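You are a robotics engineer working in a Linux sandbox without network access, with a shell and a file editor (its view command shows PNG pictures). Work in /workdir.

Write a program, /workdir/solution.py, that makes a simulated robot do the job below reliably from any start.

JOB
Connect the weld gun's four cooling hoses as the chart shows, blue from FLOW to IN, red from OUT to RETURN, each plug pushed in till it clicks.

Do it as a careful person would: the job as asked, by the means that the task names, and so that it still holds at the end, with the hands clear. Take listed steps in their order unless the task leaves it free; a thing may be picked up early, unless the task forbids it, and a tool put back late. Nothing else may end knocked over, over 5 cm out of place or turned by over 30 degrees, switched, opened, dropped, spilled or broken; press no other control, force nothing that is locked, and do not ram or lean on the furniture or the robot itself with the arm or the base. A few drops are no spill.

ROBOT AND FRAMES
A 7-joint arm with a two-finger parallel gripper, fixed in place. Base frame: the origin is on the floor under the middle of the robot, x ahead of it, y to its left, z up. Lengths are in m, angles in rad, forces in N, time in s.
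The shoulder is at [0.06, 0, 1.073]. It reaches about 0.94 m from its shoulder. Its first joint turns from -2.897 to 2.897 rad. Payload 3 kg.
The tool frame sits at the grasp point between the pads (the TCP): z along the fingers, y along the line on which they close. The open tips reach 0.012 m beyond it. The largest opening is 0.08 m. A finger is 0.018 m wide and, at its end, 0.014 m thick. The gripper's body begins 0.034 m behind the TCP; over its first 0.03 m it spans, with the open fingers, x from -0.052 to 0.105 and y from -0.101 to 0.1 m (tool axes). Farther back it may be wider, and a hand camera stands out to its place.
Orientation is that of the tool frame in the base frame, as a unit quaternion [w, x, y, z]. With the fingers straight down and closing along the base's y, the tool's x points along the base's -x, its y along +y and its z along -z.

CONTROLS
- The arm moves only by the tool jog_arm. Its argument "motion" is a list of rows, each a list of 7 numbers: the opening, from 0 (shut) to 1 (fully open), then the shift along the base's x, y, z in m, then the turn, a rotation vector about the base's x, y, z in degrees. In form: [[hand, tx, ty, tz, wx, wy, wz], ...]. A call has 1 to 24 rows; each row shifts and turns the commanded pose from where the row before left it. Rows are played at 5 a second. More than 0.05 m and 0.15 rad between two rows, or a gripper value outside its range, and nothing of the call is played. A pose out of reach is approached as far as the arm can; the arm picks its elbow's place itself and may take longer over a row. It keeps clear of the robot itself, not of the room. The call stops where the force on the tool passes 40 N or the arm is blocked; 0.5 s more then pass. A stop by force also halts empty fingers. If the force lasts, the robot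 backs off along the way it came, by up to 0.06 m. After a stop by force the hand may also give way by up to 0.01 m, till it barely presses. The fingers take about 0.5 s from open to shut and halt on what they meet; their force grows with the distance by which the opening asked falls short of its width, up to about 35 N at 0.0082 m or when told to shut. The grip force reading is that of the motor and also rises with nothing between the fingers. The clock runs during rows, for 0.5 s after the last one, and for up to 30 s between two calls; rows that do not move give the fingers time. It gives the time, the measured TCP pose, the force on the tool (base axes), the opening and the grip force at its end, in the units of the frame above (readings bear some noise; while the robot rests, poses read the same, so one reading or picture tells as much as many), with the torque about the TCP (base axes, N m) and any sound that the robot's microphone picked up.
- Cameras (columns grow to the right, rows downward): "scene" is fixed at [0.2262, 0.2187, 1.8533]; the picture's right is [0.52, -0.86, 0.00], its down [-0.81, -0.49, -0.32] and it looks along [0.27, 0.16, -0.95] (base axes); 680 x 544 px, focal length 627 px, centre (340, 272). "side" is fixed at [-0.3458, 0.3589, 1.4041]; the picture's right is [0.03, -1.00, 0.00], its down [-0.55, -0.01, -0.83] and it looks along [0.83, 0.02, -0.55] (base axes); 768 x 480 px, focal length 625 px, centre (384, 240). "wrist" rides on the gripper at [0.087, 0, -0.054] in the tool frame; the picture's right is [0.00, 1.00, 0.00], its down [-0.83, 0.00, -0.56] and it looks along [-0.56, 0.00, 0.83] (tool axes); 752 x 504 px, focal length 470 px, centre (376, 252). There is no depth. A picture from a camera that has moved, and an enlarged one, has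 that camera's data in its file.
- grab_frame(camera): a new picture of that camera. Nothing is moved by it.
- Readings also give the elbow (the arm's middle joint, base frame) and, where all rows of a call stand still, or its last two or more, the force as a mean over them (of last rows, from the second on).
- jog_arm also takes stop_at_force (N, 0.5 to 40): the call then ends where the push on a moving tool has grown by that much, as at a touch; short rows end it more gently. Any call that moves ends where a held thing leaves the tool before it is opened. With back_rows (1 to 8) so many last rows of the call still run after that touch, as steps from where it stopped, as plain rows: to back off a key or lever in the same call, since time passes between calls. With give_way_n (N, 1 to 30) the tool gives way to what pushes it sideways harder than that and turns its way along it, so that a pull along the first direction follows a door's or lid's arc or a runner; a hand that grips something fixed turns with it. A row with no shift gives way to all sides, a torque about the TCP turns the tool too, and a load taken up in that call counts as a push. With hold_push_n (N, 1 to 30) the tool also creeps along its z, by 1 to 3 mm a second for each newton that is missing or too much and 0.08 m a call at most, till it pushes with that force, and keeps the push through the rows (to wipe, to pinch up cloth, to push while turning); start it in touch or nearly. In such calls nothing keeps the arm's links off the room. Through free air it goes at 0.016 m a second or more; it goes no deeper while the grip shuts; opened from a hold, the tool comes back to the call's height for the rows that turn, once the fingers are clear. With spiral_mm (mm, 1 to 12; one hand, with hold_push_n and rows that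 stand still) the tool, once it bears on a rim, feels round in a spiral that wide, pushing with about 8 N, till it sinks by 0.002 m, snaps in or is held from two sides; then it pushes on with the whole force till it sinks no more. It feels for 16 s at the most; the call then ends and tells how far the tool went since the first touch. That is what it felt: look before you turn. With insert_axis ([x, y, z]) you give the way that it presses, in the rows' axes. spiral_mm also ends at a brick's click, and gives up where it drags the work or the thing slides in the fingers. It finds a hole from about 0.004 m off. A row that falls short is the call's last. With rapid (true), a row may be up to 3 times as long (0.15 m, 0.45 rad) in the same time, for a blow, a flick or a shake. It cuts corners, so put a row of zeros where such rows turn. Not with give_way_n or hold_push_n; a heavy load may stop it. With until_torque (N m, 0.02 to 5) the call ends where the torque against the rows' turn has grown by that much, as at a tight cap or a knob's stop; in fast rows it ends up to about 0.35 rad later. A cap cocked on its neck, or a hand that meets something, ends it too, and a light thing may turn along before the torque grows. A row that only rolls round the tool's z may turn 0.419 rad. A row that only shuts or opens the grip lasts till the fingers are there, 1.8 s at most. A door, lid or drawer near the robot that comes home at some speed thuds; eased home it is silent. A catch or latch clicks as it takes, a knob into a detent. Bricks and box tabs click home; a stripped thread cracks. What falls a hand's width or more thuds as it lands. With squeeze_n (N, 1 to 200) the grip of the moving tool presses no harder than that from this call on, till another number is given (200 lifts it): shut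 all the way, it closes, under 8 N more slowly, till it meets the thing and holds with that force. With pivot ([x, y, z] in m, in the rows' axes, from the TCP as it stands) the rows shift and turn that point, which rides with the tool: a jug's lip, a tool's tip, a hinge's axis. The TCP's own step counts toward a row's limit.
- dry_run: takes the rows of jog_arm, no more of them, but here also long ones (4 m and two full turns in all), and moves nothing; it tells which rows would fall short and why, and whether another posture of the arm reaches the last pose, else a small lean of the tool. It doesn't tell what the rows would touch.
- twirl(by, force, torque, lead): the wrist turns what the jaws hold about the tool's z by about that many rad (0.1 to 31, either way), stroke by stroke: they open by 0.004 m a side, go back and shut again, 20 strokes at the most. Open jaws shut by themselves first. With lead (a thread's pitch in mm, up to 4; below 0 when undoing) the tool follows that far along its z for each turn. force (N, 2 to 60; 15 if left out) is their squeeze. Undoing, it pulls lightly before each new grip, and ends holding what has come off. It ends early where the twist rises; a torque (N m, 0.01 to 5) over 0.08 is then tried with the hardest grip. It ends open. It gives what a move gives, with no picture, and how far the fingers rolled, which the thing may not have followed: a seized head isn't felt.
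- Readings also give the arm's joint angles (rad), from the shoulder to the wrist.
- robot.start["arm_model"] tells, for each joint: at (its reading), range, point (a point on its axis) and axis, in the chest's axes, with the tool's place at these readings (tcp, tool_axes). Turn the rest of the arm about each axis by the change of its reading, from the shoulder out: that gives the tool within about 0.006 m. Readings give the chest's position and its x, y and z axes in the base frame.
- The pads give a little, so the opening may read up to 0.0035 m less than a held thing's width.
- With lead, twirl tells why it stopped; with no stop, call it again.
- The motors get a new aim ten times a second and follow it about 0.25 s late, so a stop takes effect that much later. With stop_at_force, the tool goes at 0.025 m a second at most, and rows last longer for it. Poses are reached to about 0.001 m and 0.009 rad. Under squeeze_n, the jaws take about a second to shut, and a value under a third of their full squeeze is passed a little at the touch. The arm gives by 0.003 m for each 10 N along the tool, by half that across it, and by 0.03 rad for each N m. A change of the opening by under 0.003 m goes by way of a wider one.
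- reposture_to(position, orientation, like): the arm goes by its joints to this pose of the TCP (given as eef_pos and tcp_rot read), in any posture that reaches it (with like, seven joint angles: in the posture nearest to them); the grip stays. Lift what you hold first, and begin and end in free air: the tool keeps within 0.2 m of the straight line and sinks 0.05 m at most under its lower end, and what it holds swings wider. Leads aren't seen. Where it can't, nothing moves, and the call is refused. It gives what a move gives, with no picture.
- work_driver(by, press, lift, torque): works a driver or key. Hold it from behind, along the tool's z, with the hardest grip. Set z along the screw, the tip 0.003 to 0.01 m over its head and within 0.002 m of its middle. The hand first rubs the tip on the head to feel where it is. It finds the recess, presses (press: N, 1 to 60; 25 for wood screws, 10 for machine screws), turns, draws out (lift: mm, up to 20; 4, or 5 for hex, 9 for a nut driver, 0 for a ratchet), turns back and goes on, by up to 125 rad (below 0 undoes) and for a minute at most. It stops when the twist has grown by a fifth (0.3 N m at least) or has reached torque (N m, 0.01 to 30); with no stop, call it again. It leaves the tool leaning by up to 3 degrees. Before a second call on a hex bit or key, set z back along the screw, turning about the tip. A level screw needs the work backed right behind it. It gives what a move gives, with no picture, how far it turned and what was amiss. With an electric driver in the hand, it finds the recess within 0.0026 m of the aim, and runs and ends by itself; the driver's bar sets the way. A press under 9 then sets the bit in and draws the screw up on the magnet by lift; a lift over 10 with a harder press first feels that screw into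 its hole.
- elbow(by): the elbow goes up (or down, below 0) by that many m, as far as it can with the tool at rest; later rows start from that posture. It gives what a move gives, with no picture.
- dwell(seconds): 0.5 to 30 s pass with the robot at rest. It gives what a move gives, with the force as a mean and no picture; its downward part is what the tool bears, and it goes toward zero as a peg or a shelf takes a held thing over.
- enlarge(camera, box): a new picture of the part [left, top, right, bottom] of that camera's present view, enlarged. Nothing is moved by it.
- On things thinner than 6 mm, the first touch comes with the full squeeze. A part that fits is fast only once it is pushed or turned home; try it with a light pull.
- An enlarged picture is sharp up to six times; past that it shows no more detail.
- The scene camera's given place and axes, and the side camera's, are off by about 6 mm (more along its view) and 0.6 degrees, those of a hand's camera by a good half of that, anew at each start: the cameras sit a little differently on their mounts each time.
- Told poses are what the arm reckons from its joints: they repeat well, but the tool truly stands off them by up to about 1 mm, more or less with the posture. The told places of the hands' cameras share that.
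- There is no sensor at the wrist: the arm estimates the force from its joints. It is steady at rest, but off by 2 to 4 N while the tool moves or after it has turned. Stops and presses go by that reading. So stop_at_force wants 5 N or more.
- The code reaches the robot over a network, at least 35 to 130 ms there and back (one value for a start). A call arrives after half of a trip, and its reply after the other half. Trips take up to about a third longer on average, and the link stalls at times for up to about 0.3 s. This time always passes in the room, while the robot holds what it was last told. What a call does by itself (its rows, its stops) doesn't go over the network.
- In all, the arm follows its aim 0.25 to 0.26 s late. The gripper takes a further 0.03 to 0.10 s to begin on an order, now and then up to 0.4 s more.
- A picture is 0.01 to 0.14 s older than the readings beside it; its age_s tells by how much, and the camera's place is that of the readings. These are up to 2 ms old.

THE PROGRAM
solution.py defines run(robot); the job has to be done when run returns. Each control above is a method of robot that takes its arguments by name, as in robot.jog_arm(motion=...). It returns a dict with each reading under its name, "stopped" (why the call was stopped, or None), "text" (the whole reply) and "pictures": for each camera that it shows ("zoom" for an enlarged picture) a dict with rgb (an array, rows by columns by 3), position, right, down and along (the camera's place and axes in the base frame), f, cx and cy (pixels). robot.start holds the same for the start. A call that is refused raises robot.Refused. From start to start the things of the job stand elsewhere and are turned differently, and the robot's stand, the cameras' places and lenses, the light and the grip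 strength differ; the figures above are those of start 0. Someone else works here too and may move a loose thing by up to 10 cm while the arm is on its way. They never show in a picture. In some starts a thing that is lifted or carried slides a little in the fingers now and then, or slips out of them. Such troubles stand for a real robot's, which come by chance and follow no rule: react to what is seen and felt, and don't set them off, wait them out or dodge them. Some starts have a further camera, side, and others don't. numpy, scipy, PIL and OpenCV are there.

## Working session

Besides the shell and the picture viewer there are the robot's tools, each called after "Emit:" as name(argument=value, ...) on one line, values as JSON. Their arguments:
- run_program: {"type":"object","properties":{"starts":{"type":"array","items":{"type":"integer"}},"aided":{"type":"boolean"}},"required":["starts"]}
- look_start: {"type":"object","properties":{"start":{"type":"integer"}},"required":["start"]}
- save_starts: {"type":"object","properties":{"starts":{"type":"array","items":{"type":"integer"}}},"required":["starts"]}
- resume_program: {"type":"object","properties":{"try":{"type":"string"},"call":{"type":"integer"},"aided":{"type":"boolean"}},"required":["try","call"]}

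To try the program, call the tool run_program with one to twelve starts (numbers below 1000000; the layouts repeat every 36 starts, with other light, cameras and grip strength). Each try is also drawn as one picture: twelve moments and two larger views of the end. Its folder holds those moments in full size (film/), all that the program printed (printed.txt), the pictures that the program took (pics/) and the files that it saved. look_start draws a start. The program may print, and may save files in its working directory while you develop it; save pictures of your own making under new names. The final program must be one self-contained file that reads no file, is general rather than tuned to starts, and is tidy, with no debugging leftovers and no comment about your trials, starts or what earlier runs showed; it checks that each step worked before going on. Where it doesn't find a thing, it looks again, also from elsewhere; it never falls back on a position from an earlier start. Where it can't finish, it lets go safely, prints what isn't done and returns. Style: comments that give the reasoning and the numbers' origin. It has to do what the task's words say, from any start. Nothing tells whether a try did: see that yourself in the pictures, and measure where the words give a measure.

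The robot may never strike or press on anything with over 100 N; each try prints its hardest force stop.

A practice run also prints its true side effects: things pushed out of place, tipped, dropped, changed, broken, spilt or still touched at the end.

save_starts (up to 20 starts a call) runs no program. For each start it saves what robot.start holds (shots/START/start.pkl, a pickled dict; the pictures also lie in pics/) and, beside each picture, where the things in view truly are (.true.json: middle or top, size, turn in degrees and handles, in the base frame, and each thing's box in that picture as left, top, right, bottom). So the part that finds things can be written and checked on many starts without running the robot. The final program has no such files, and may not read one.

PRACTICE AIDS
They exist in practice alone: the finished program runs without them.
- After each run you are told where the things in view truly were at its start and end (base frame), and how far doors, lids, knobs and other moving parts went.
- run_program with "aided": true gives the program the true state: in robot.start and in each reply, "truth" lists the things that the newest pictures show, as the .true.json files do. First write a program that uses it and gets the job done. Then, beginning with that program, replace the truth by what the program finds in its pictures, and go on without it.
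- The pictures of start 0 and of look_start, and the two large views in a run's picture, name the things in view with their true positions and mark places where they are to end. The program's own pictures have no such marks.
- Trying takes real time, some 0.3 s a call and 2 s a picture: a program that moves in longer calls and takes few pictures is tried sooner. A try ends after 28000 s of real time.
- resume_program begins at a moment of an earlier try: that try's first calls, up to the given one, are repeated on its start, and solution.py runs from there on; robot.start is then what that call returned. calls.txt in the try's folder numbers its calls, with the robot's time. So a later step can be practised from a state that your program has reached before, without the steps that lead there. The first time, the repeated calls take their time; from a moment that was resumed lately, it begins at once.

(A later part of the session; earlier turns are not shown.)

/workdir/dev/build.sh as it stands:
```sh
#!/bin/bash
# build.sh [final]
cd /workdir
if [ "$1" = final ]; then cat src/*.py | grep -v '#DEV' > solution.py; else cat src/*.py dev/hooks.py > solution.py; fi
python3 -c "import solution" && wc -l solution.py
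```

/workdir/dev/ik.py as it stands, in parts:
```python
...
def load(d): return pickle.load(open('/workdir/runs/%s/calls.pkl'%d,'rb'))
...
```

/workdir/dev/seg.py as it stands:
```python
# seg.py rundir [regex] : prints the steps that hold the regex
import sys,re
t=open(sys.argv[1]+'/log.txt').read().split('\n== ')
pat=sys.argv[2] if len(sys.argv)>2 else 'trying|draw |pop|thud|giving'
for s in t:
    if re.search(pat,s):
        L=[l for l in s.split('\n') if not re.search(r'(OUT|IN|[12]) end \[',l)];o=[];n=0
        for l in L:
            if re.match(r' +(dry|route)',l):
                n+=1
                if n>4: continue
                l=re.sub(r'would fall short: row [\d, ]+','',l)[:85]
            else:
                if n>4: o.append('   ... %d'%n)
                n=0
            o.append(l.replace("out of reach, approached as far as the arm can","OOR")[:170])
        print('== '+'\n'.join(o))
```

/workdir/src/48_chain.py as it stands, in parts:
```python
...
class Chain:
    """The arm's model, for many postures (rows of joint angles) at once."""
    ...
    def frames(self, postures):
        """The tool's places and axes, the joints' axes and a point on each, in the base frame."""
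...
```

Emit:
run_program(starts=[7200,7201,7211,7216,7219,7223,7224,7225,7226,7227,7228,7229])

```text
start 7200: the program ran to its end; ended at 560 s after 317 calls; force stops 0; side effects: none; picture: runs/058_start7200/film.png
truly, at the start (base frame, m): blue hose middle [0.295, 0.593, 0.744]; blue hose plug middle [0.206, 0.751, 0.748], turned -150.0 degrees; blue hose plug middle [0.383, 0.435, 0.748], turned -150.0 degrees; red hose middle [0.359, 0.609, 0.744]; red hose plug middle [0.271, 0.767, 0.748], turned -150.0 degrees; red hose plug middle [0.446, 0.45, 0.748], turned -150.0 degrees; blue hose middle [0.645, 0.28, 0.744]; blue hose plug middle [0.498, 0.385, 0.748], turned -125.0 degrees; blue hose plug middle [0.791, 0.173, 0.748], turned -125.0 degrees; red hose middle [0.692, 0.141, 0.744]; red hose plug middle [0.582, 0.284, 0.748], turned -142.0 degrees; red hose plug middle [0.8, -0.004, 0.748], turned -142.0 degrees
truly, at the end (base frame, m): blue hose middle [0.555, 0.564, 0.909]; blue hose plug middle [0.59, 0.499, 0.809], turned -155.0 degrees; blue hose plug middle [0.521, 0.653, 0.831], turned 125.0 degrees; red hose middle [0.547, 0.584, 0.909]; red hose plug middle [0.479, 0.61, 0.831], turned -127.0 degrees; red hose plug middle [0.635, 0.544, 0.809], turned 62.0 degrees; blue hose middle [0.684, 0.438, 0.907]; blue hose plug middle [0.641, 0.448, 0.809], turned -138.0 degrees; blue hose plug middle [0.74, 0.391, 0.815], turned 6.0 degrees; red hose middle [0.729, 0.418, 0.904]; red hose plug middle [0.686, 0.493, 0.809], turned 165.0 degrees; red hose plug middle [0.78, 0.351, 0.815], turned 109.0 degrees
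draw [145 -11 122] [-73.  52. -73.] [121 -80 170] 40.0 3.65
trying again: a move was cut short: stopped in row 3: the force on the tool changed by as much as was asked; t
hooked
press gun OUT -60
all four hoses are connected

start 7201: the program ran to its end; ended at 521 s after 282 calls; force stops 0; side effects: none; picture: runs/058_start7201/film.png
truly, at the start (base frame, m): blue hose middle [0.222, 0.551, 0.744]; blue hose plug middle [0.091, 0.675, 0.748], turned -133.0 degrees; blue hose plug middle [0.352, 0.425, 0.748], turned -133.0 degrees; red hose middle [0.351, 0.483, 0.744]; red hose plug middle [0.236, 0.623, 0.748], turned -140.0 degrees; red hose plug middle [0.464, 0.341, 0.748], turned -140.0 degrees; blue hose middle [0.633, 0.236, 0.744]; blue hose plug middle [0.503, 0.361, 0.748], turned -133.0 degrees; blue hose plug middle [0.763, 0.109, 0.748], turned -133.0 degrees; red hose middle [0.713, 0.204, 0.744]; red hose plug middle [0.592, 0.337, 0.748], turned -141.0 degrees; red hose plug middle [0.813, 0.051, 0.748], turned -142.0 degrees
truly, at the end (base frame, m): blue hose middle [0.611, 0.436, 0.907]; blue hose plug middle [0.669, 0.391, 0.815], turned -156.0 degrees; blue hose plug middle [0.57, 0.448, 0.809], turned 53.0 degrees; red hose middle [0.488, 0.557, 0.907]; red hose plug middle [0.564, 0.544, 0.809], turned -51.0 degrees; red hose plug middle [0.408, 0.61, 0.831], turned 149.0 degrees; blue hose middle [0.481, 0.577, 0.91]; blue hose plug middle [0.45, 0.653, 0.831], turned 119.0 degrees; blue hose plug middle [0.519, 0.499, 0.809], turned 93.0 degrees; red hose middle [0.658, 0.441, 0.901]; red hose plug middle [0.615, 0.494, 0.809], turned -124.0 degrees; red hose plug middle [0.709, 0.352, 0.815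], turned 116.0 degrees
all four hoses are connected

start 7211: the program ran to its end; ended at 574 s after 298 calls; force stops 0; side effects: none; picture: runs/058_start7211/film.png
truly, at the start (base frame, m): blue hose middle [0.288, 0.311, 0.744]; blue hose plug middle [0.17, 0.448, 0.748], turned -138.0 degrees; blue hose plug middle [0.405, 0.173, 0.748], turned -139.0 degrees; red hose middle [0.349, 0.436, 0.744]; red hose plug middle [0.268, 0.597, 0.748], turned -153.0 degrees; red hose plug middle [0.429, 0.273, 0.748], turned -153.0 degrees; blue hose middle [0.611, 0.133, 0.744]; blue hose plug middle [0.507, 0.281, 0.748], turned -144.0 degrees; blue hose plug middle [0.714, -0.016, 0.748], turned -144.0 degrees; red hose middle [0.62, -0.019, 0.744]; red hose plug middle [0.492, 0.109, 0.748], turned -134.0 degrees; red hose plug middle [0.746, -0.148, 0.748], turned -134.0 degrees
truly, at the end (base frame, m): blue hose middle [0.644, 0.256, 0.907]; blue hose plug middle [0.705, 0.214, 0.815], turned -165.0 degrees; blue hose plug middle [0.605, 0.272, 0.809], turned 47.0 degrees; red hose middle [0.69, 0.26, 0.9]; red hose plug middle [0.745, 0.175, 0.815], turned -64.0 degrees; red hose plug middle [0.65, 0.317, 0.809], turned 41.0 degrees; blue hose middle [0.519, 0.404, 0.911]; blue hose plug middle [0.485, 0.476, 0.831], turned 135.0 degrees; blue hose plug middle [0.554, 0.322, 0.809], turned 88.0 degrees; red hose middle [0.523, 0.406, 0.909]; red hose plug middle [0.443, 0.434, 0.831], turned 147.0 degrees; red hose plug middle [0.599, 0.367, 0.809], turned 94.0 degrees
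all four hoses are connected

start 7216: the program ran to its end; ended at 718 s after 339 calls; force stops 0; side effects: none; picture: runs/058_start7216/film.png
truly, at the start (base frame, m): blue hose middle [0.174, 0.427, 0.744]; blue hose plug middle [0.044, 0.554, 0.748], turned -134.0 degrees; blue hose plug middle [0.302, 0.299, 0.748], turned -134.0 degrees; red hose middle [0.296, 0.454, 0.749]; red hose plug middle [0.149, 0.557, 0.748], turned -127.0 degrees; red hose plug middle [0.437, 0.339, 0.748], turned -127.0 degrees; blue hose middle [0.513, 0.254, 0.744]; blue hose plug middle [0.376, 0.373, 0.748], turned -129.0 degrees; blue hose plug middle [0.655, 0.142, 0.748], turned -129.0 degrees; red hose middle [0.524, 0.16, 0.744]; red hose plug middle [0.361, 0.237, 0.748], turned -115.0 degrees; red hose plug middle [0.687, 0.081, 0.748], turned -115.0 degrees
truly, at the end (base frame, m): blue hose middle [0.415, 0.509, 0.912]; blue hose plug middle [0.38, 0.582, 0.831], turned 133.0 degrees; blue hose plug middle [0.448, 0.428, 0.809], turned 87.0 degrees; red hose middle [0.416, 0.51, 0.909]; red hose plug middle [0.337, 0.54, 0.831], turned 142.0 degrees; red hose plug middle [0.493, 0.473, 0.809], turned 43.0 degrees; blue hose middle [0.57, 0.339, 0.9]; blue hose plug middle [0.599, 0.32, 0.815], turned -134.0 degrees; blue hose plug middle [0.499, 0.378, 0.809], turned 131.0 degrees; red hose middle [0.59, 0.375, 0.897]; red hose plug middle [0.545, 0.423, 0.809], turned -120.0 degrees; red hose plug middle [0.639, 0.281, 0.815], turned 126.0 degrees
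draw [-288 -147    4] [-35.   0. -35.] [-368 -165   20] 0.0 0.25
trying again: the arm couldn't follow its way
draw [303 -89   4] [-39.   0. -39.] [ 282 -165   20] 0.0 0.88
all four hoses are connected

start 7219: the program ran to its end; ended at 645 s after 339 calls; force stops 2, the hardest at 40 N; side effects: none; picture: runs/058_start7219/film.png
truly, at the start (base frame, m): blue hose middle [0.219, 0.51, 0.744]; blue hose plug middle [0.105, 0.65, 0.748], turned -140.0 degrees; blue hose plug middle [0.332, 0.369, 0.748], turned -140.0 degrees; red hose middle [0.31, 0.556, 0.744]; red hose plug middle [0.164, 0.662, 0.748], turned -125.0 degrees; red hose plug middle [0.456, 0.448, 0.748], turned -125.0 degrees; blue hose middle [0.687, 0.263, 0.744]; blue hose plug middle [0.537, 0.363, 0.748], turned -123.0 degrees; blue hose plug middle [0.837, 0.161, 0.748], turned -123.0 degrees; red hose middle [0.589, 0.21, 0.744]; red hose plug middle [0.457, 0.333, 0.748], turned -132.0 degrees; red hose plug middle [0.72, 0.084, 0.748], turned -132.0 degrees
truly, at the end (base frame, m): blue hose middle [0.448, 0.597, 0.909]; blue hose plug middle [0.483, 0.534, 0.809], turned -98.0 degrees; blue hose plug middle [0.415, 0.688, 0.831], turned 114.0 degrees; red hose middle [0.438, 0.614, 0.909]; red hose plug middle [0.373, 0.645, 0.831], turned -120.0 degrees; red hose plug middle [0.529, 0.58, 0.809], turned 58.0 degrees; blue hose middle [0.578, 0.472, 0.907]; blue hose plug middle [0.634, 0.426, 0.815], turned -171.0 degrees; blue hose plug middle [0.534, 0.484, 0.809], turned 40.0 degrees; red hose middle [0.619, 0.469, 0.901]; red hose plug middle [0.58, 0.529, 0.809], turned -151.0 degrees; red hose plug middle [0.674, 0.387, 0.815], turned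 116.0 degrees
draw [ -89 -141    4] [-199.    0. -199.] [ -73 -190   20] 0.0 0.72
draw [467 -48   4] [-34.   0. -34.] [ 378 -165   20] 0.0 0.48
all four hoses are connected

start 7223: the program ran to its end; ended at 622 s after 316 calls; force stops 0; side effects: none; picture: runs/058_start7223/film.png
truly, at the start (base frame, m): blue hose middle [0.311, 0.403, 0.744]; blue hose plug middle [0.173, 0.52, 0.748], turned -130.0 degrees; blue hose plug middle [0.448, 0.284, 0.748], turned -130.0 degrees; red hose middle [0.363, 0.554, 0.744]; red hose plug middle [0.226, 0.673, 0.748], turned -130.0 degrees; red hose plug middle [0.498, 0.433, 0.748], turned -130.0 degrees; blue hose middle [0.706, 0.153, 0.744]; blue hose plug middle [0.583, 0.286, 0.748], turned 41.0 degrees; blue hose plug middle [0.828, 0.019, 0.748], turned -137.0 degrees; red hose middle [0.656, 0.201, 0.746]; red hose plug middle [0.524, 0.329, 0.748], turned -129.0 degrees; red hose plug middle [0.803, 0.098, 0.748], turned -129.0 degrees
truly, at the end (base frame, m): blue hose middle [0.704, 0.337, 0.903]; blue hose plug middle [0.641, 0.378, 0.809], turned -57.0 degrees; blue hose plug middle [0.74, 0.32, 0.815], turned 68.0 degrees; red hose middle [0.555, 0.517, 0.91]; red hose plug middle [0.479, 0.54, 0.831], turned 157.0 degrees; red hose plug middle [0.635, 0.474, 0.809], turned 79.0 degrees; blue hose middle [0.553, 0.508, 0.91]; blue hose plug middle [0.521, 0.582, 0.831], turned 117.0 degrees; blue hose plug middle [0.59, 0.428, 0.809], turned 99.0 degrees; red hose middle [0.725, 0.361, 0.902]; red hose plug middle [0.686, 0.423, 0.809], turned -99.0 degrees; red hose plug middle [0.78, 0.281, 0.815], turned 89.0 degrees
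draw [ 270 -136    4] [-196.    0. -196.] [ 287 -215   20] 0.0 0.65
press gun OUT -80
all four hoses are connected

start 7224: the program ran to its end; ended at 503 s after 281 calls; force stops 0; side effects: none; picture: runs/058_start7224/film.png
truly, at the start (base frame, m): blue hose middle [0.272, 0.588, 0.746]; blue hose plug middle [0.123, 0.696, 0.748], turned -121.0 degrees; blue hose plug middle [0.432, 0.507, 0.748], turned -121.0 degrees; red hose middle [0.318, 0.516, 0.744]; red hose plug middle [0.213, 0.663, 0.748], turned -142.0 degrees; red hose plug middle [0.422, 0.368, 0.748], turned -144.0 degrees; blue hose middle [0.677, 0.212, 0.744]; blue hose plug middle [0.545, 0.336, 0.748], turned -132.0 degrees; blue hose plug middle [0.809, 0.087, 0.748], turned -133.0 degrees; red hose middle [0.592, 0.116, 0.744]; red hose plug middle [0.457, 0.236, 0.748], turned -131.0 degrees; red hose plug middle [0.726, -0.006, 0.748], turned -131.0 degrees
truly, at the end (base frame, m): blue hose middle [0.528, 0.545, 0.908]; blue hose plug middle [0.485, 0.618, 0.831], turned -68.0 degrees; blue hose plug middle [0.554, 0.464, 0.809], turned -67.0 degrees; red hose middle [0.688, 0.401, 0.9]; red hose plug middle [0.65, 0.458, 0.809], turned -124.0 degrees; red hose plug middle [0.745, 0.316, 0.815], turned 114.0 degrees; blue hose middle [0.645, 0.402, 0.906]; blue hose plug middle [0.605, 0.413, 0.809], turned -149.0 degrees; blue hose plug middle [0.705, 0.355, 0.815], turned 32.0 degrees; red hose middle [0.529, 0.545, 0.91]; red hose plug middle [0.443, 0.575, 0.831], turned 162.0 degrees; red hose plug middle [0.6, 0.509, 0.809], turned 135.0 degrees
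all four hoses are connected

start 7225: the program ran to its end; ended at 481 s after 268 calls; force stops 0; side effects: none; picture: runs/058_start7225/film.png
truly, at the start (base frame, m): blue hose middle [0.225, 0.589, 0.744]; blue hose plug middle [0.122, 0.738, 0.748], turned -145.0 degrees; blue hose plug middle [0.325, 0.439, 0.748], turned -145.0 degrees; red hose middle [0.321, 0.535, 0.745]; red hose plug middle [0.168, 0.632, 0.749], turned 105.0 degrees; red hose plug middle [0.476, 0.44, 0.748], turned -121.0 degrees; blue hose middle [0.525, 0.262, 0.744]; blue hose plug middle [0.37, 0.346, 0.748], turned 67.0 degrees; blue hose plug middle [0.672, 0.159, 0.748], turned -124.0 degrees; red hose middle [0.563, 0.154, 0.748]; red hose plug middle [0.415, 0.258, 0.748], turned 60.0 degrees; red hose plug middle [0.717, 0.057, 0.748], turned -131.0 degrees
truly, at the end (base frame, m): blue hose middle [0.61, 0.438, 0.907]; blue hose plug middle [0.669, 0.391, 0.815], turned -131.0 degrees; blue hose plug middle [0.57, 0.448, 0.809], turned 41.0 degrees; red hose middle [0.489, 0.58, 0.91]; red hose plug middle [0.408, 0.61, 0.831], turned 163.0 degrees; red hose plug middle [0.564, 0.544, 0.809], turned 125.0 degrees; blue hose middle [0.481, 0.578, 0.909]; blue hose plug middle [0.45, 0.653, 0.831], turned 118.0 degrees; blue hose plug middle [0.519, 0.499, 0.809], turned 101.0 degrees; red hose middle [0.669, 0.411, 0.902]; red hose plug middle [0.615, 0.493, 0.809], turned 71.0 degrees; red hose plug middle [0.709, 0.351, 0.815], turned -74.0 degrees
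all four hoses are connected

start 7226: the program ran to its end; ended at 492 s after 286 calls; force stops 0; side effects: none; picture: runs/058_start7226/film.png
truly, at the start (base frame, m): blue hose middle [0.277, 0.458, 0.744]; blue hose plug middle [0.172, 0.605, 0.748], turned -144.0 degrees; blue hose plug middle [0.382, 0.31, 0.748], turned -144.0 degrees; red hose middle [0.351, 0.542, 0.744]; red hose plug middle [0.259, 0.698, 0.748], turned -149.0 degrees; red hose plug middle [0.441, 0.385, 0.748], turned -149.0 degrees; blue hose middle [0.712, 0.245, 0.744]; blue hose plug middle [0.553, 0.331, 0.748], turned -118.0 degrees; blue hose plug middle [0.87, 0.156, 0.748], turned -118.0 degrees; red hose middle [0.619, 0.124, 0.744]; red hose plug middle [0.482, 0.242, 0.748], turned -130.0 degrees; red hose plug middle [0.756, 0.005, 0.748], turned -130.0 degrees
truly, at the end (base frame, m): blue hose middle [0.516, 0.542, 0.909]; blue hose plug middle [0.486, 0.618, 0.831], turned 118.0 degrees; blue hose plug middle [0.554, 0.464, 0.809], turned 94.0 degrees; red hose middle [0.689, 0.4, 0.901]; red hose plug middle [0.65, 0.458, 0.809], turned -142.0 degrees; red hose plug middle [0.745, 0.316, 0.815], turned 108.0 degrees; blue hose middle [0.643, 0.401, 0.907]; blue hose plug middle [0.605, 0.413, 0.809], turned -130.0 degrees; blue hose plug middle [0.705, 0.355, 0.815], turned 49.0 degrees; red hose middle [0.528, 0.538, 0.909]; red hose plug middle [0.443, 0.575, 0.831], turned 168.0 degrees; red hose plug middle [0.6, 0.509, 0.809], turned 161.0 degrees
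all four hoses are connected

start 7227: the program ran to its end; ended at 539 s after 284 calls; force stops 0; side effects: none; picture: runs/058_start7227/film.png
truly, at the start (base frame, m): blue hose middle [0.285, 0.471, 0.744]; blue hose plug middle [0.179, 0.618, 0.748], turned -143.0 degrees; blue hose plug middle [0.39, 0.323, 0.748], turned -144.0 degrees; red hose middle [0.377, 0.532, 0.744]; red hose plug middle [0.266, 0.675, 0.748], turned -142.0 degrees; red hose plug middle [0.486, 0.388, 0.748], turned -142.0 degrees; blue hose middle [0.743, 0.185, 0.744]; blue hose plug middle [0.63, 0.326, 0.748], turned -141.0 degrees; blue hose plug middle [0.855, 0.043, 0.748], turned -141.0 degrees; red hose middle [0.662, 0.186, 0.744]; red hose plug middle [0.551, 0.329, 0.748], turned -142.0 degrees; red hose plug middle [0.771, 0.041, 0.748], turned -142.0 degrees
truly, at the end (base frame, m): blue hose middle [0.648, 0.402, 0.907]; blue hose plug middle [0.705, 0.355, 0.815], turned -154.0 degrees; blue hose plug middle [0.605, 0.413, 0.809], turned 45.0 degrees; red hose middle [0.687, 0.397, 0.901]; red hose plug middle [0.745, 0.316, 0.815], turned -62.0 degrees; red hose plug middle [0.651, 0.458, 0.809], turned 42.0 degrees; blue hose middle [0.514, 0.546, 0.908]; blue hose plug middle [0.485, 0.618, 0.831], turned 134.0 degrees; blue hose plug middle [0.554, 0.464, 0.809], turned 89.0 degrees; red hose middle [0.526, 0.533, 0.909]; red hose plug middle [0.443, 0.575, 0.831], turned 116.0 degrees; red hose plug middle [0.6, 0.509, 0.809], turned 129.0 degrees
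all four hoses are connected

start 7228: the program ran to its end; ended at 636 s after 320 calls; force stops 0; side effects: none; picture: runs/058_start7228/film.png
truly, at the start (base frame, m): blue hose middle [0.211, 0.582, 0.747]; blue hose plug middle [0.137, 0.745, 0.748], turned 27.0 degrees; blue hose plug middle [0.272, 0.411, 0.748], turned 179.0 degrees; red hose middle [0.207, 0.491, 0.746]; red hose plug middle [0.062, 0.597, 0.749], turned 87.0 degrees; red hose plug middle [0.364, 0.399, 0.749], turned 125.0 degrees; blue hose middle [0.656, 0.221, 0.744]; blue hose plug middle [0.508, 0.324, 0.748], turned -124.0 degrees; blue hose plug middle [0.804, 0.116, 0.748], turned -124.0 degrees; red hose middle [0.472, 0.236, 0.744]; red hose plug middle [0.348, 0.369, 0.748], turned -136.0 degrees; red hose plug middle [0.594, 0.102, 0.748], turned -136.0 degrees
truly, at the end (base frame, m): blue hose middle [0.445, 0.554, 0.907]; blue hose plug middle [0.484, 0.464, 0.809], turned -167.0 degrees; blue hose plug middle [0.415, 0.617, 0.831], turned 26.0 degrees; red hose middle [0.635, 0.379, 0.902]; red hose plug middle [0.58, 0.458, 0.809], turned 48.0 degrees; red hose plug middle [0.674, 0.316, 0.815], turned -61.0 degrees; blue hose middle [0.575, 0.399, 0.907]; blue hose plug middle [0.634, 0.355, 0.815], turned -170.0 degrees; blue hose plug middle [0.534, 0.413, 0.809], turned 34.0 degrees; red hose middle [0.458, 0.536, 0.909]; red hose plug middle [0.529, 0.509, 0.809], turned -2.0 degrees; red hose plug middle [0.372, 0.575, 0.831], turned -10.0 degrees
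draw [424 -54   4] [-36.   0. -36.] [ 377 -165   20] 0.0 0.42
all four hoses are connected

start 7229: the program ran to its end; ended at 767 s after 403 calls; force stops 0; side effects: none; picture: runs/058_start7229/film.png
truly, at the start (base frame, m): blue hose middle [0.316, 0.465, 0.744]; blue hose plug middle [0.152, 0.541, 0.748], turned -114.0 degrees; blue hose plug middle [0.48, 0.387, 0.748], turned -113.0 degrees; red hose middle [0.434, 0.441, 0.749]; red hose plug middle [0.328, 0.588, 0.748], turned -143.0 degrees; red hose plug middle [0.544, 0.297, 0.748], turned -143.0 degrees; blue hose middle [0.783, 0.081, 0.744]; blue hose plug middle [0.654, 0.207, 0.748], turned -134.0 degrees; blue hose plug middle [0.912, -0.047, 0.748], turned -134.0 degrees; red hose middle [0.678, 0.005, 0.744]; red hose plug middle [0.559, 0.142, 0.748], turned -139.0 degrees; red hose plug middle [0.794, -0.133, 0.748], turned -139.0 degrees
truly, at the end (base frame, m): blue hose middle [0.551, 0.437, 0.91]; blue hose plug middle [0.59, 0.358, 0.809], turned -95.0 degrees; blue hose plug middle [0.521, 0.511, 0.831], turned -51.0 degrees; red hose middle [0.723, 0.29, 0.901]; red hose plug middle [0.78, 0.21, 0.815], turned -88.0 degrees; red hose plug middle [0.686, 0.352, 0.809], turned 19.0 degrees; blue hose middle [0.68, 0.295, 0.907]; blue hose plug middle [0.74, 0.249, 0.815], turned -142.0 degrees; blue hose plug middle [0.64, 0.307, 0.809], turned 32.0 degrees; red hose middle [0.561, 0.435, 0.91]; red hose plug middle [0.479, 0.469, 0.831], turned 141.0 degrees; red hose plug middle [0.635, 0.403, 0.809], turned 109.0 degrees
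trying again: the plug sits in the hand so that it can't be seated
trying again: the plug sits in the hand so that it can't be seated
draw [ 423 -100    4] [-48.   0. -48.] [ 331 -165   20] 0.0 1.3
all four hoses are connected
```

```bash
cd /workdir && python3 dev/seg.py runs/058_start7219 'passed' | grep -v '  room\|^     [0-9]'; python3 dev/seg.py runs/058_start7200 'hooked' | grep -v '  room'; grep -H PROUD runs/058_start7200/log.txt runs/058_start7223/log.txt | grep -o "('gun OUT[^)]*)"; grep -H "heard" runs/058*/log.txt | grep -v "'snap'}" | cut -c1-200
```

```text
== ('red', 'RETURN 2', 'gun OUT') 101.3
  look 2 call 71
   picks [(2, 42.0, 0, 0.0), (2, 42.0, 15, 0.03), (2, 42.0, -15, 0.11), (2, 42.0, 30, 0.11)]
      set out 0 [ 0.  -0.3  0.7  2.2  0.2  1.1 -0.3] off 0.04 room 0.22
   refit [-0.1 -0.5 -0. ] 1.8 1.0
   hold 80 slant 37.9 back 21.3 shallow 5.0 y -1.1 res 0.29 0.0151 [ 0.2  0.4  0.5  2.3 -0.5  0.4  0.2]
      choose [(4, 1.6, 0.25), (1, 1.2, 0.12), (7, 1.1, 0.03)]
   route side -115
   hold 85 slant 37.9 back 20.5 shallow 5.3 y -1.0 res 0.16 0.0151 [ 1.5  1.  -0.6  1.8  0.7 -0.3  0.1]
      call 87 140.5 jog_arm stopped in row 4: the force on the tool passed its limit at 40 N (the readings are from af {'heard': 'snap'} [-0.4, 4.0, -1.1] [0.5753, 0.5267
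   SEAT RETURN 2 [ 0.1  0.6 -1. ] [-0.0001, 0.0, -0.0061] [-0.4, 4.0, -1.1]
      call 88 141.9 jog_arm stopped in row 4: the force on the tool passed its limit at 40 N (the readings are from af {} [-0.9, 3.4, -1.3] [0.5752, 0.5268, 0.8212]
      again snapNone [ 0.   0.7 -1.1] [-0.9, 3.4, -1.3]
== ('blue', 'gun IN', 'FLOW 2') 382.6
  look 8 call 230
     4 blue FLOW 2 mate 7
     7 blue [277 -47  15] head -30 dip 38 sc 0.61 mate 4
   picks []
  look 9 call 237
     4 blue FLOW 2 mate 7
     7 blue [277 -48  14] head -32 dip 38 sc 0.63 mate 4
   picks []
      set out 0 [ 0.4  0.3  0.1  1.6  0.2  1.2 -1.5] off 0.01 room 0.79
draw [145 -11 122] [-73.  52. -73.] [121 -80 170] 40.0 3.65
      call 240 force [0.4, -3.3, -11.2]
      call 241 force [-0.5, -3.5, -10.5]
      call 247 430.5 jog_arm stopped in row 3: the force on the tool changed by as much as was asked; the commanded pos {} [2.9, 0.5, -4.4] [0.667, 0.3515, 0.9376]
trying again: a move was cut short: stopped in row 3: the force on the tool changed by as much as was asked; the commanded pose now lies on the row's line, as far along a
      call 249 432.6 jog_arm stopped in row 2: the force on the tool changed by as much as was asked; the commanded pos {} [6.1, 1.4, -6.7] [0.667, 0.3519, 0.9395]
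hooked
('gun OUT', [2.7, 1.7, 0.4])
('gun OUT', [0.7, -0.9, -1.2])
('gun OUT', [2.2, 1.3, 0.3])
('gun OUT', [1.0, 0.4, -0.3])
```

```bash
cd /workdir && cp solution.py dev/bak/dev058.py && python3 - <<'E'
import pickle,numpy as np,solution as S
s,J=pickle.load(open('runs/058_start7219/calls.pkl','rb'))
for i in (85,86,87,88):
    c,a,r=J[i]; print(i+1,[l for l in r['text'].split('\n') if l.startswith(('force','mean','moment','elbow','joint a','eef','stopped'))])
ch=S.Chain(s); print(ch.frames(np.array([J[86][2]['joint angles']]))[3].round(3))
E
cat > solution.py <<'E'
def run(robot):
    for k in range(9):
        r=robot.jog_arm(motion=[[0,0,0,-0.001,0,0,0],[0]*7,[0]*7])
        print(r['eef_pos'],r['force'],r['moment'],(r['stopped'] or '')[:30])
    robot.grab_frame(camera='scene')
E
```

```text
86 ['eef_pos: [0.5752, 0.5261, 0.8409]', 'force: [-1.7, 4.1, -2.4]', 'moment: [0.09, -0.37, -0.34]', 'joint angles: [1.484, 1.035, -0.623, 1.794, 0.752, -0.26, 0.159]', 'elbow: [0.1341, 0.3009, 1.177]']
87 ['eef_pos: [0.5753, 0.5267, 0.8213]', 'force: [-0.4, 4.0, -1.1]', 'mean force: [-0.49, 4.12, 5.0]', 'moment: [-0.09, -0.2, -0.26]', 'joint angles: [1.457, 1.073, -0.592, 1.766, 0.749, -0.283, 0.173]', 'elbow: [0.1409, 0.3032, 1.164]', 'stopped in row 4: the force on the tool passed its limit at 40 N (the readings are from after the stop); the commanded pose is now the measured one']
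88 ['eef_pos: [0.5752, 0.5268, 0.8212]', 'force: [-0.9, 3.4, -1.3]', 'mean force: [-3.1, 0.91, 12.43]', 'moment: [0.18, -0.28, -0.41]', 'joint angles: [1.457, 1.073, -0.592, 1.766, 0.749, -0.288, 0.175]', 'elbow: [0.141, 0.3031, 1.1629]', 'stopped in row 4: the force on the tool passed its limit at 40 N (the readings are from after the stop); the commanded pose is now the measured one']
89 ['eef_pos: [0.5753, 0.527, 0.8208]', 'force: [-0.9, 3.8, -0.3]', 'mean force: [-1.19, 3.25, -0.47]', 'moment: [0.06, -0.19, -0.47]', 'joint angles: [1.457, 1.075, -0.592, 1.765, 0.749, -0.281, 0.176]', 'elbow: [0.141, 0.3031, 1.1629]']
[[[0.06  0.    1.073]
  [0.06  0.    1.073]
  [0.092 0.276 1.224]
  [0.141 0.303 1.164]
  [0.377 0.438 0.881]
  [0.377 0.438 0.881]
  [0.501 0.5   0.883]]]
```

Emit:
resume_program(try="058_start7219", call=87)

```text
start 7219: the program ran to its end; ended at 151 s after 10 calls; force stops 1, the hardest at 40 N; side effects: cool red hose a is still touched; picture: runs/059_start7219/film.png
truly, at the start (base frame, m): blue hose middle [0.219, 0.51, 0.744]; blue hose plug middle [0.105, 0.65, 0.748], turned -140.0 degrees; blue hose plug middle [0.332, 0.369, 0.748], turned -140.0 degrees; red hose middle [0.31, 0.556, 0.744]; red hose plug middle [0.164, 0.662, 0.748], turned -125.0 degrees; red hose plug middle [0.456, 0.448, 0.748], turned -125.0 degrees; blue hose middle [0.687, 0.263, 0.744]; blue hose plug middle [0.537, 0.363, 0.748], turned -123.0 degrees; blue hose plug middle [0.837, 0.161, 0.748], turned -123.0 degrees; red hose middle [0.589, 0.21, 0.744]; red hose plug middle [0.457, 0.333, 0.748], turned -132.0 degrees; red hose plug middle [0.72, 0.084, 0.748], turned -132.0 degrees
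truly, at the end (base frame, m): blue hose middle [0.219, 0.51, 0.744]; blue hose plug middle [0.105, 0.65, 0.748], turned -140.0 degrees; blue hose plug middle [0.332, 0.369, 0.748], turned -140.0 degrees; red hose middle [0.31, 0.556, 0.744]; red hose plug middle [0.164, 0.662, 0.748], turned -125.0 degrees; red hose plug middle [0.456, 0.448, 0.748], turned -125.0 degrees; blue hose middle [0.687, 0.263, 0.744]; blue hose plug middle [0.537, 0.363, 0.748], turned -123.0 degrees; blue hose plug middle [0.837, 0.161, 0.748], turned -123.0 degrees; red hose middle [0.619, 0.469, 0.901]; red hose plug middle [0.58, 0.529, 0.809], turned -151.0 degrees; red hose plug middle [0.674, 0.387, 0.815], turned 116.0 degrees; hose chart middle [0.619, 0.703, 0.873], turned -45.0 degrees
[0.5752, 0.5268, 0.8215] [-0.8, 3.4, 0.8] [-0.09, -0.25, -0.27] 
[0.5752, 0.5268, 0.8215] [-1.1, 3.2, 2.5] [-0.12, -0.26, -0.28] 
[0.5751, 0.5268, 0.8214] [-1.3, 2.8, 4.4] [-0.18, -0.19, -0.32] 
[0.5752, 0.5268, 0.8214] [-0.4, 2.4, 6.9] [-0.12, -0.32, -0.37] 
[0.5752, 0.5268, 0.8214] [-0.3, 2.5, 10.1] [-0.32, 0.77, -0.26] 
[0.5752, 0.5268, 0.8214] [-1.2, 2.6, 9.9] [0.0, -0.17, -0.37] 
[0.5752, 0.5268, 0.8214] [-2.4, 1.4, 11.4] [-0.02, -0.01, -0.36] 
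[0.5752, 0.5268, 0.8214] [-5.0, 0.5, 10.8] [-0.06, -0.26, -0.46] 
[0.5753, 0.5269, 0.8214] [-3.3, 0.8, 9.9] [-0.3, -0.12, -0.35]
```

```bash
cd /workdir && dev/build.sh final && cp solution.py dev/bak/final1.py && grep -n 'DEV\|dev_\|uvh\|open(\|pickle' solution.py; grep -n 'print(' solution.py; awk 'length>108' solution.py | wc -l; sed -n 1,92p solution.py; python3 - <<'E'
import re
s=open('/workdir/solution.py').read()
print([s[:m.start()].count('\n') for m in re.finditer(r'\n\n\n\n',s)], [s[:m.start()].count('\n') for m in re.finditer(r'[^\n]\n\n?(def|class) ',s) if not s[:m.start()+1].split('\n')[-1].startswith('#')])
E
```

```text
1633 solution.py
1401:                print("trying again:", trouble)
1630:        print("giving up:", trouble)
1633:    print("not done: " + "; ".join(left) if left else "all four hoses are connected")
0
"""Connects the weld gun's four cooling hoses: blue from FLOW to IN, red from OUT to RETURN.

1. Survey. A fixed camera shows roughly where the hoses lie. The hand camera then measures
   the eight sockets behind them from many sides, and with them its own mounting.
2. For each of the eight plugs: look round, find the plugs and trace their hoses, choose a
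   grip, a way and a posture together, and look once more just before gripping. Over the
   socket, measure how the plug sits in the pads, then push it in till it is heard to click.
   A hose whose plug can't be taken as it lies is first drawn into the open.
3. Inspect. A plug that a tug at its hose has drawn out a little is pushed home again.

A step that fails raises Trouble; what the hand holds is then laid back, and the step is
planned anew from a fresh look.

Lengths are in m. Bearings, slants and dips are in degrees, joint angles in rad. A pose is
(place of the TCP, tool axes as columns), in the base frame.
"""
import collections
import contextlib
import heapq
import itertools
import re

import cv2
import numpy as np
from scipy import ndimage
from scipy.optimize import least_squares
from scipy.spatial.transform import Rotation

# ---------------------------------------------------------------- dimensions
# From the robot's description.
SHOULDER = np.array([0.06, 0.0, 1.073])
FULL_OPENING, MOST_ROWS = 0.08, 24
LENS = np.array([0.087, 0.0, -0.054])                 # hand camera, tool frame
LENS_AXES = np.array([[0.0, 1.0, 0.0], [-0.8269, 0.0, -0.5623], [-0.5623, 0.0, 0.8269]]).T
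# The arm's foot, 0.333 under the shoulder, is about level with the bench. This only
# serves the first look; after it the bench's height follows from the sockets.
FOOT_LEVEL = SHOULDER[2] - 0.333

# Parts, measured in triangulated close-ups. A plug's place is the middle of the face
# of its brass collar, which meets the socket's top when the plug is home. Along its
# axis the nipple runs from 0 to NIPPLE, the collar back to -COLLAR, the coloured
# sleeve on to -PLUG_BACK.
PLUG_RADIUS, HOSE_RADIUS = 0.008, 0.003
NIPPLE, COLLAR, PLUG_BACK = 0.0145, 0.0075, 0.032
SLEEVE_STEPS = ((0.0078, 0.029), (0.0055, PLUG_BACK), (HOSE_RADIUS, 1.0))   # radius, reach
HOSE_LENGTH = 0.335                                   # between the backs of its plugs
SOCKET_RADIUS, BAND = 0.011, 0.003                    # its coloured band begins that far down
MANIFOLD_PITCH = (0.072, 0.064)                       # port 1 to port 2, FLOW to RETURN
SOCKET_HEIGHT = {"FLOW": 0.061, "RETURN": 0.061, "transformer": 0.083, "gun": 0.067}

# The grip. At a slant near 45 degrees one grip both takes a lying plug and stands it
# upright, with the hand clear of the bench, and the camera sees the plug from the side.
SLANTS = (42.0, 35.0)
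GRIP_BACK = 0.021                                     # the pads take the sleeve's middle
DEEPEST, SHALLOWEST = 0.004, 0.0095                   # the TCP's distance from the plug's axis
OPEN = 0.030                                          # 7 mm to spare on each side of a plug
ON_PLUG, ON_HOSE = (0.0125, 0.0175), (0.001, 0.009)   # what the opening reads; the pads give
TOUCH, SNAG = 7, 12                                   # N; the force is off by up to 4 in a move
PUSH = 22                                             # N; a plug goes home at about 13

# The most that a plug which is home seems to stand out of its socket. The reading scatters
# by 0.35 mm, about -0.5 mm for blue and 0.2 mm for red, whose edges blur differently.
HOME_WITHIN = {"blue": 0.0006, "red": 0.0012}

# Heights over the bench. A connected hose arches to about 0.23.
TRAVEL = 0.33                                         # the empty hand
CRANE = 0.27                                          # a plug whose other end hangs free
SWING = 0.19                                          # a plug whose other end is seated
HOVER, LIFT = 0.10, 0.05                              # off a plug, before and after gripping
POISE = 0.032                                         # a plug over its socket, for measuring
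HANG_REACH = 0.13                                     # from a held plug to its hose's hanging end
FREE_REACH = 0.22                                     # from a socket to where that end is left

# What the chart shows.
CHART = (("blue", "FLOW 1", "transformer IN"), ("red", "transformer OUT", "RETURN 1"),
         ("blue", "FLOW 2", "gun IN"), ("red", "gun OUT", "RETURN 2"))
COLOUR = {socket: colour for colour, *pair in CHART for socket in pair}
PARTNER = {one: other for _, *pair in CHART for one, other in (pair, pair[::-1])}

UP = np.array([0.0, 0.0, 1.0])


class Trouble(Exception):
    """A step didn't work; the message says what was seen or felt."""


class OutOfReach(Trouble):
    """The arm couldn't follow a move."""


# What ends a step. The last two come from a fit to a picture that shows nothing like its model.
SETBACKS = (Trouble, ValueError, IndexError)
[] []
```

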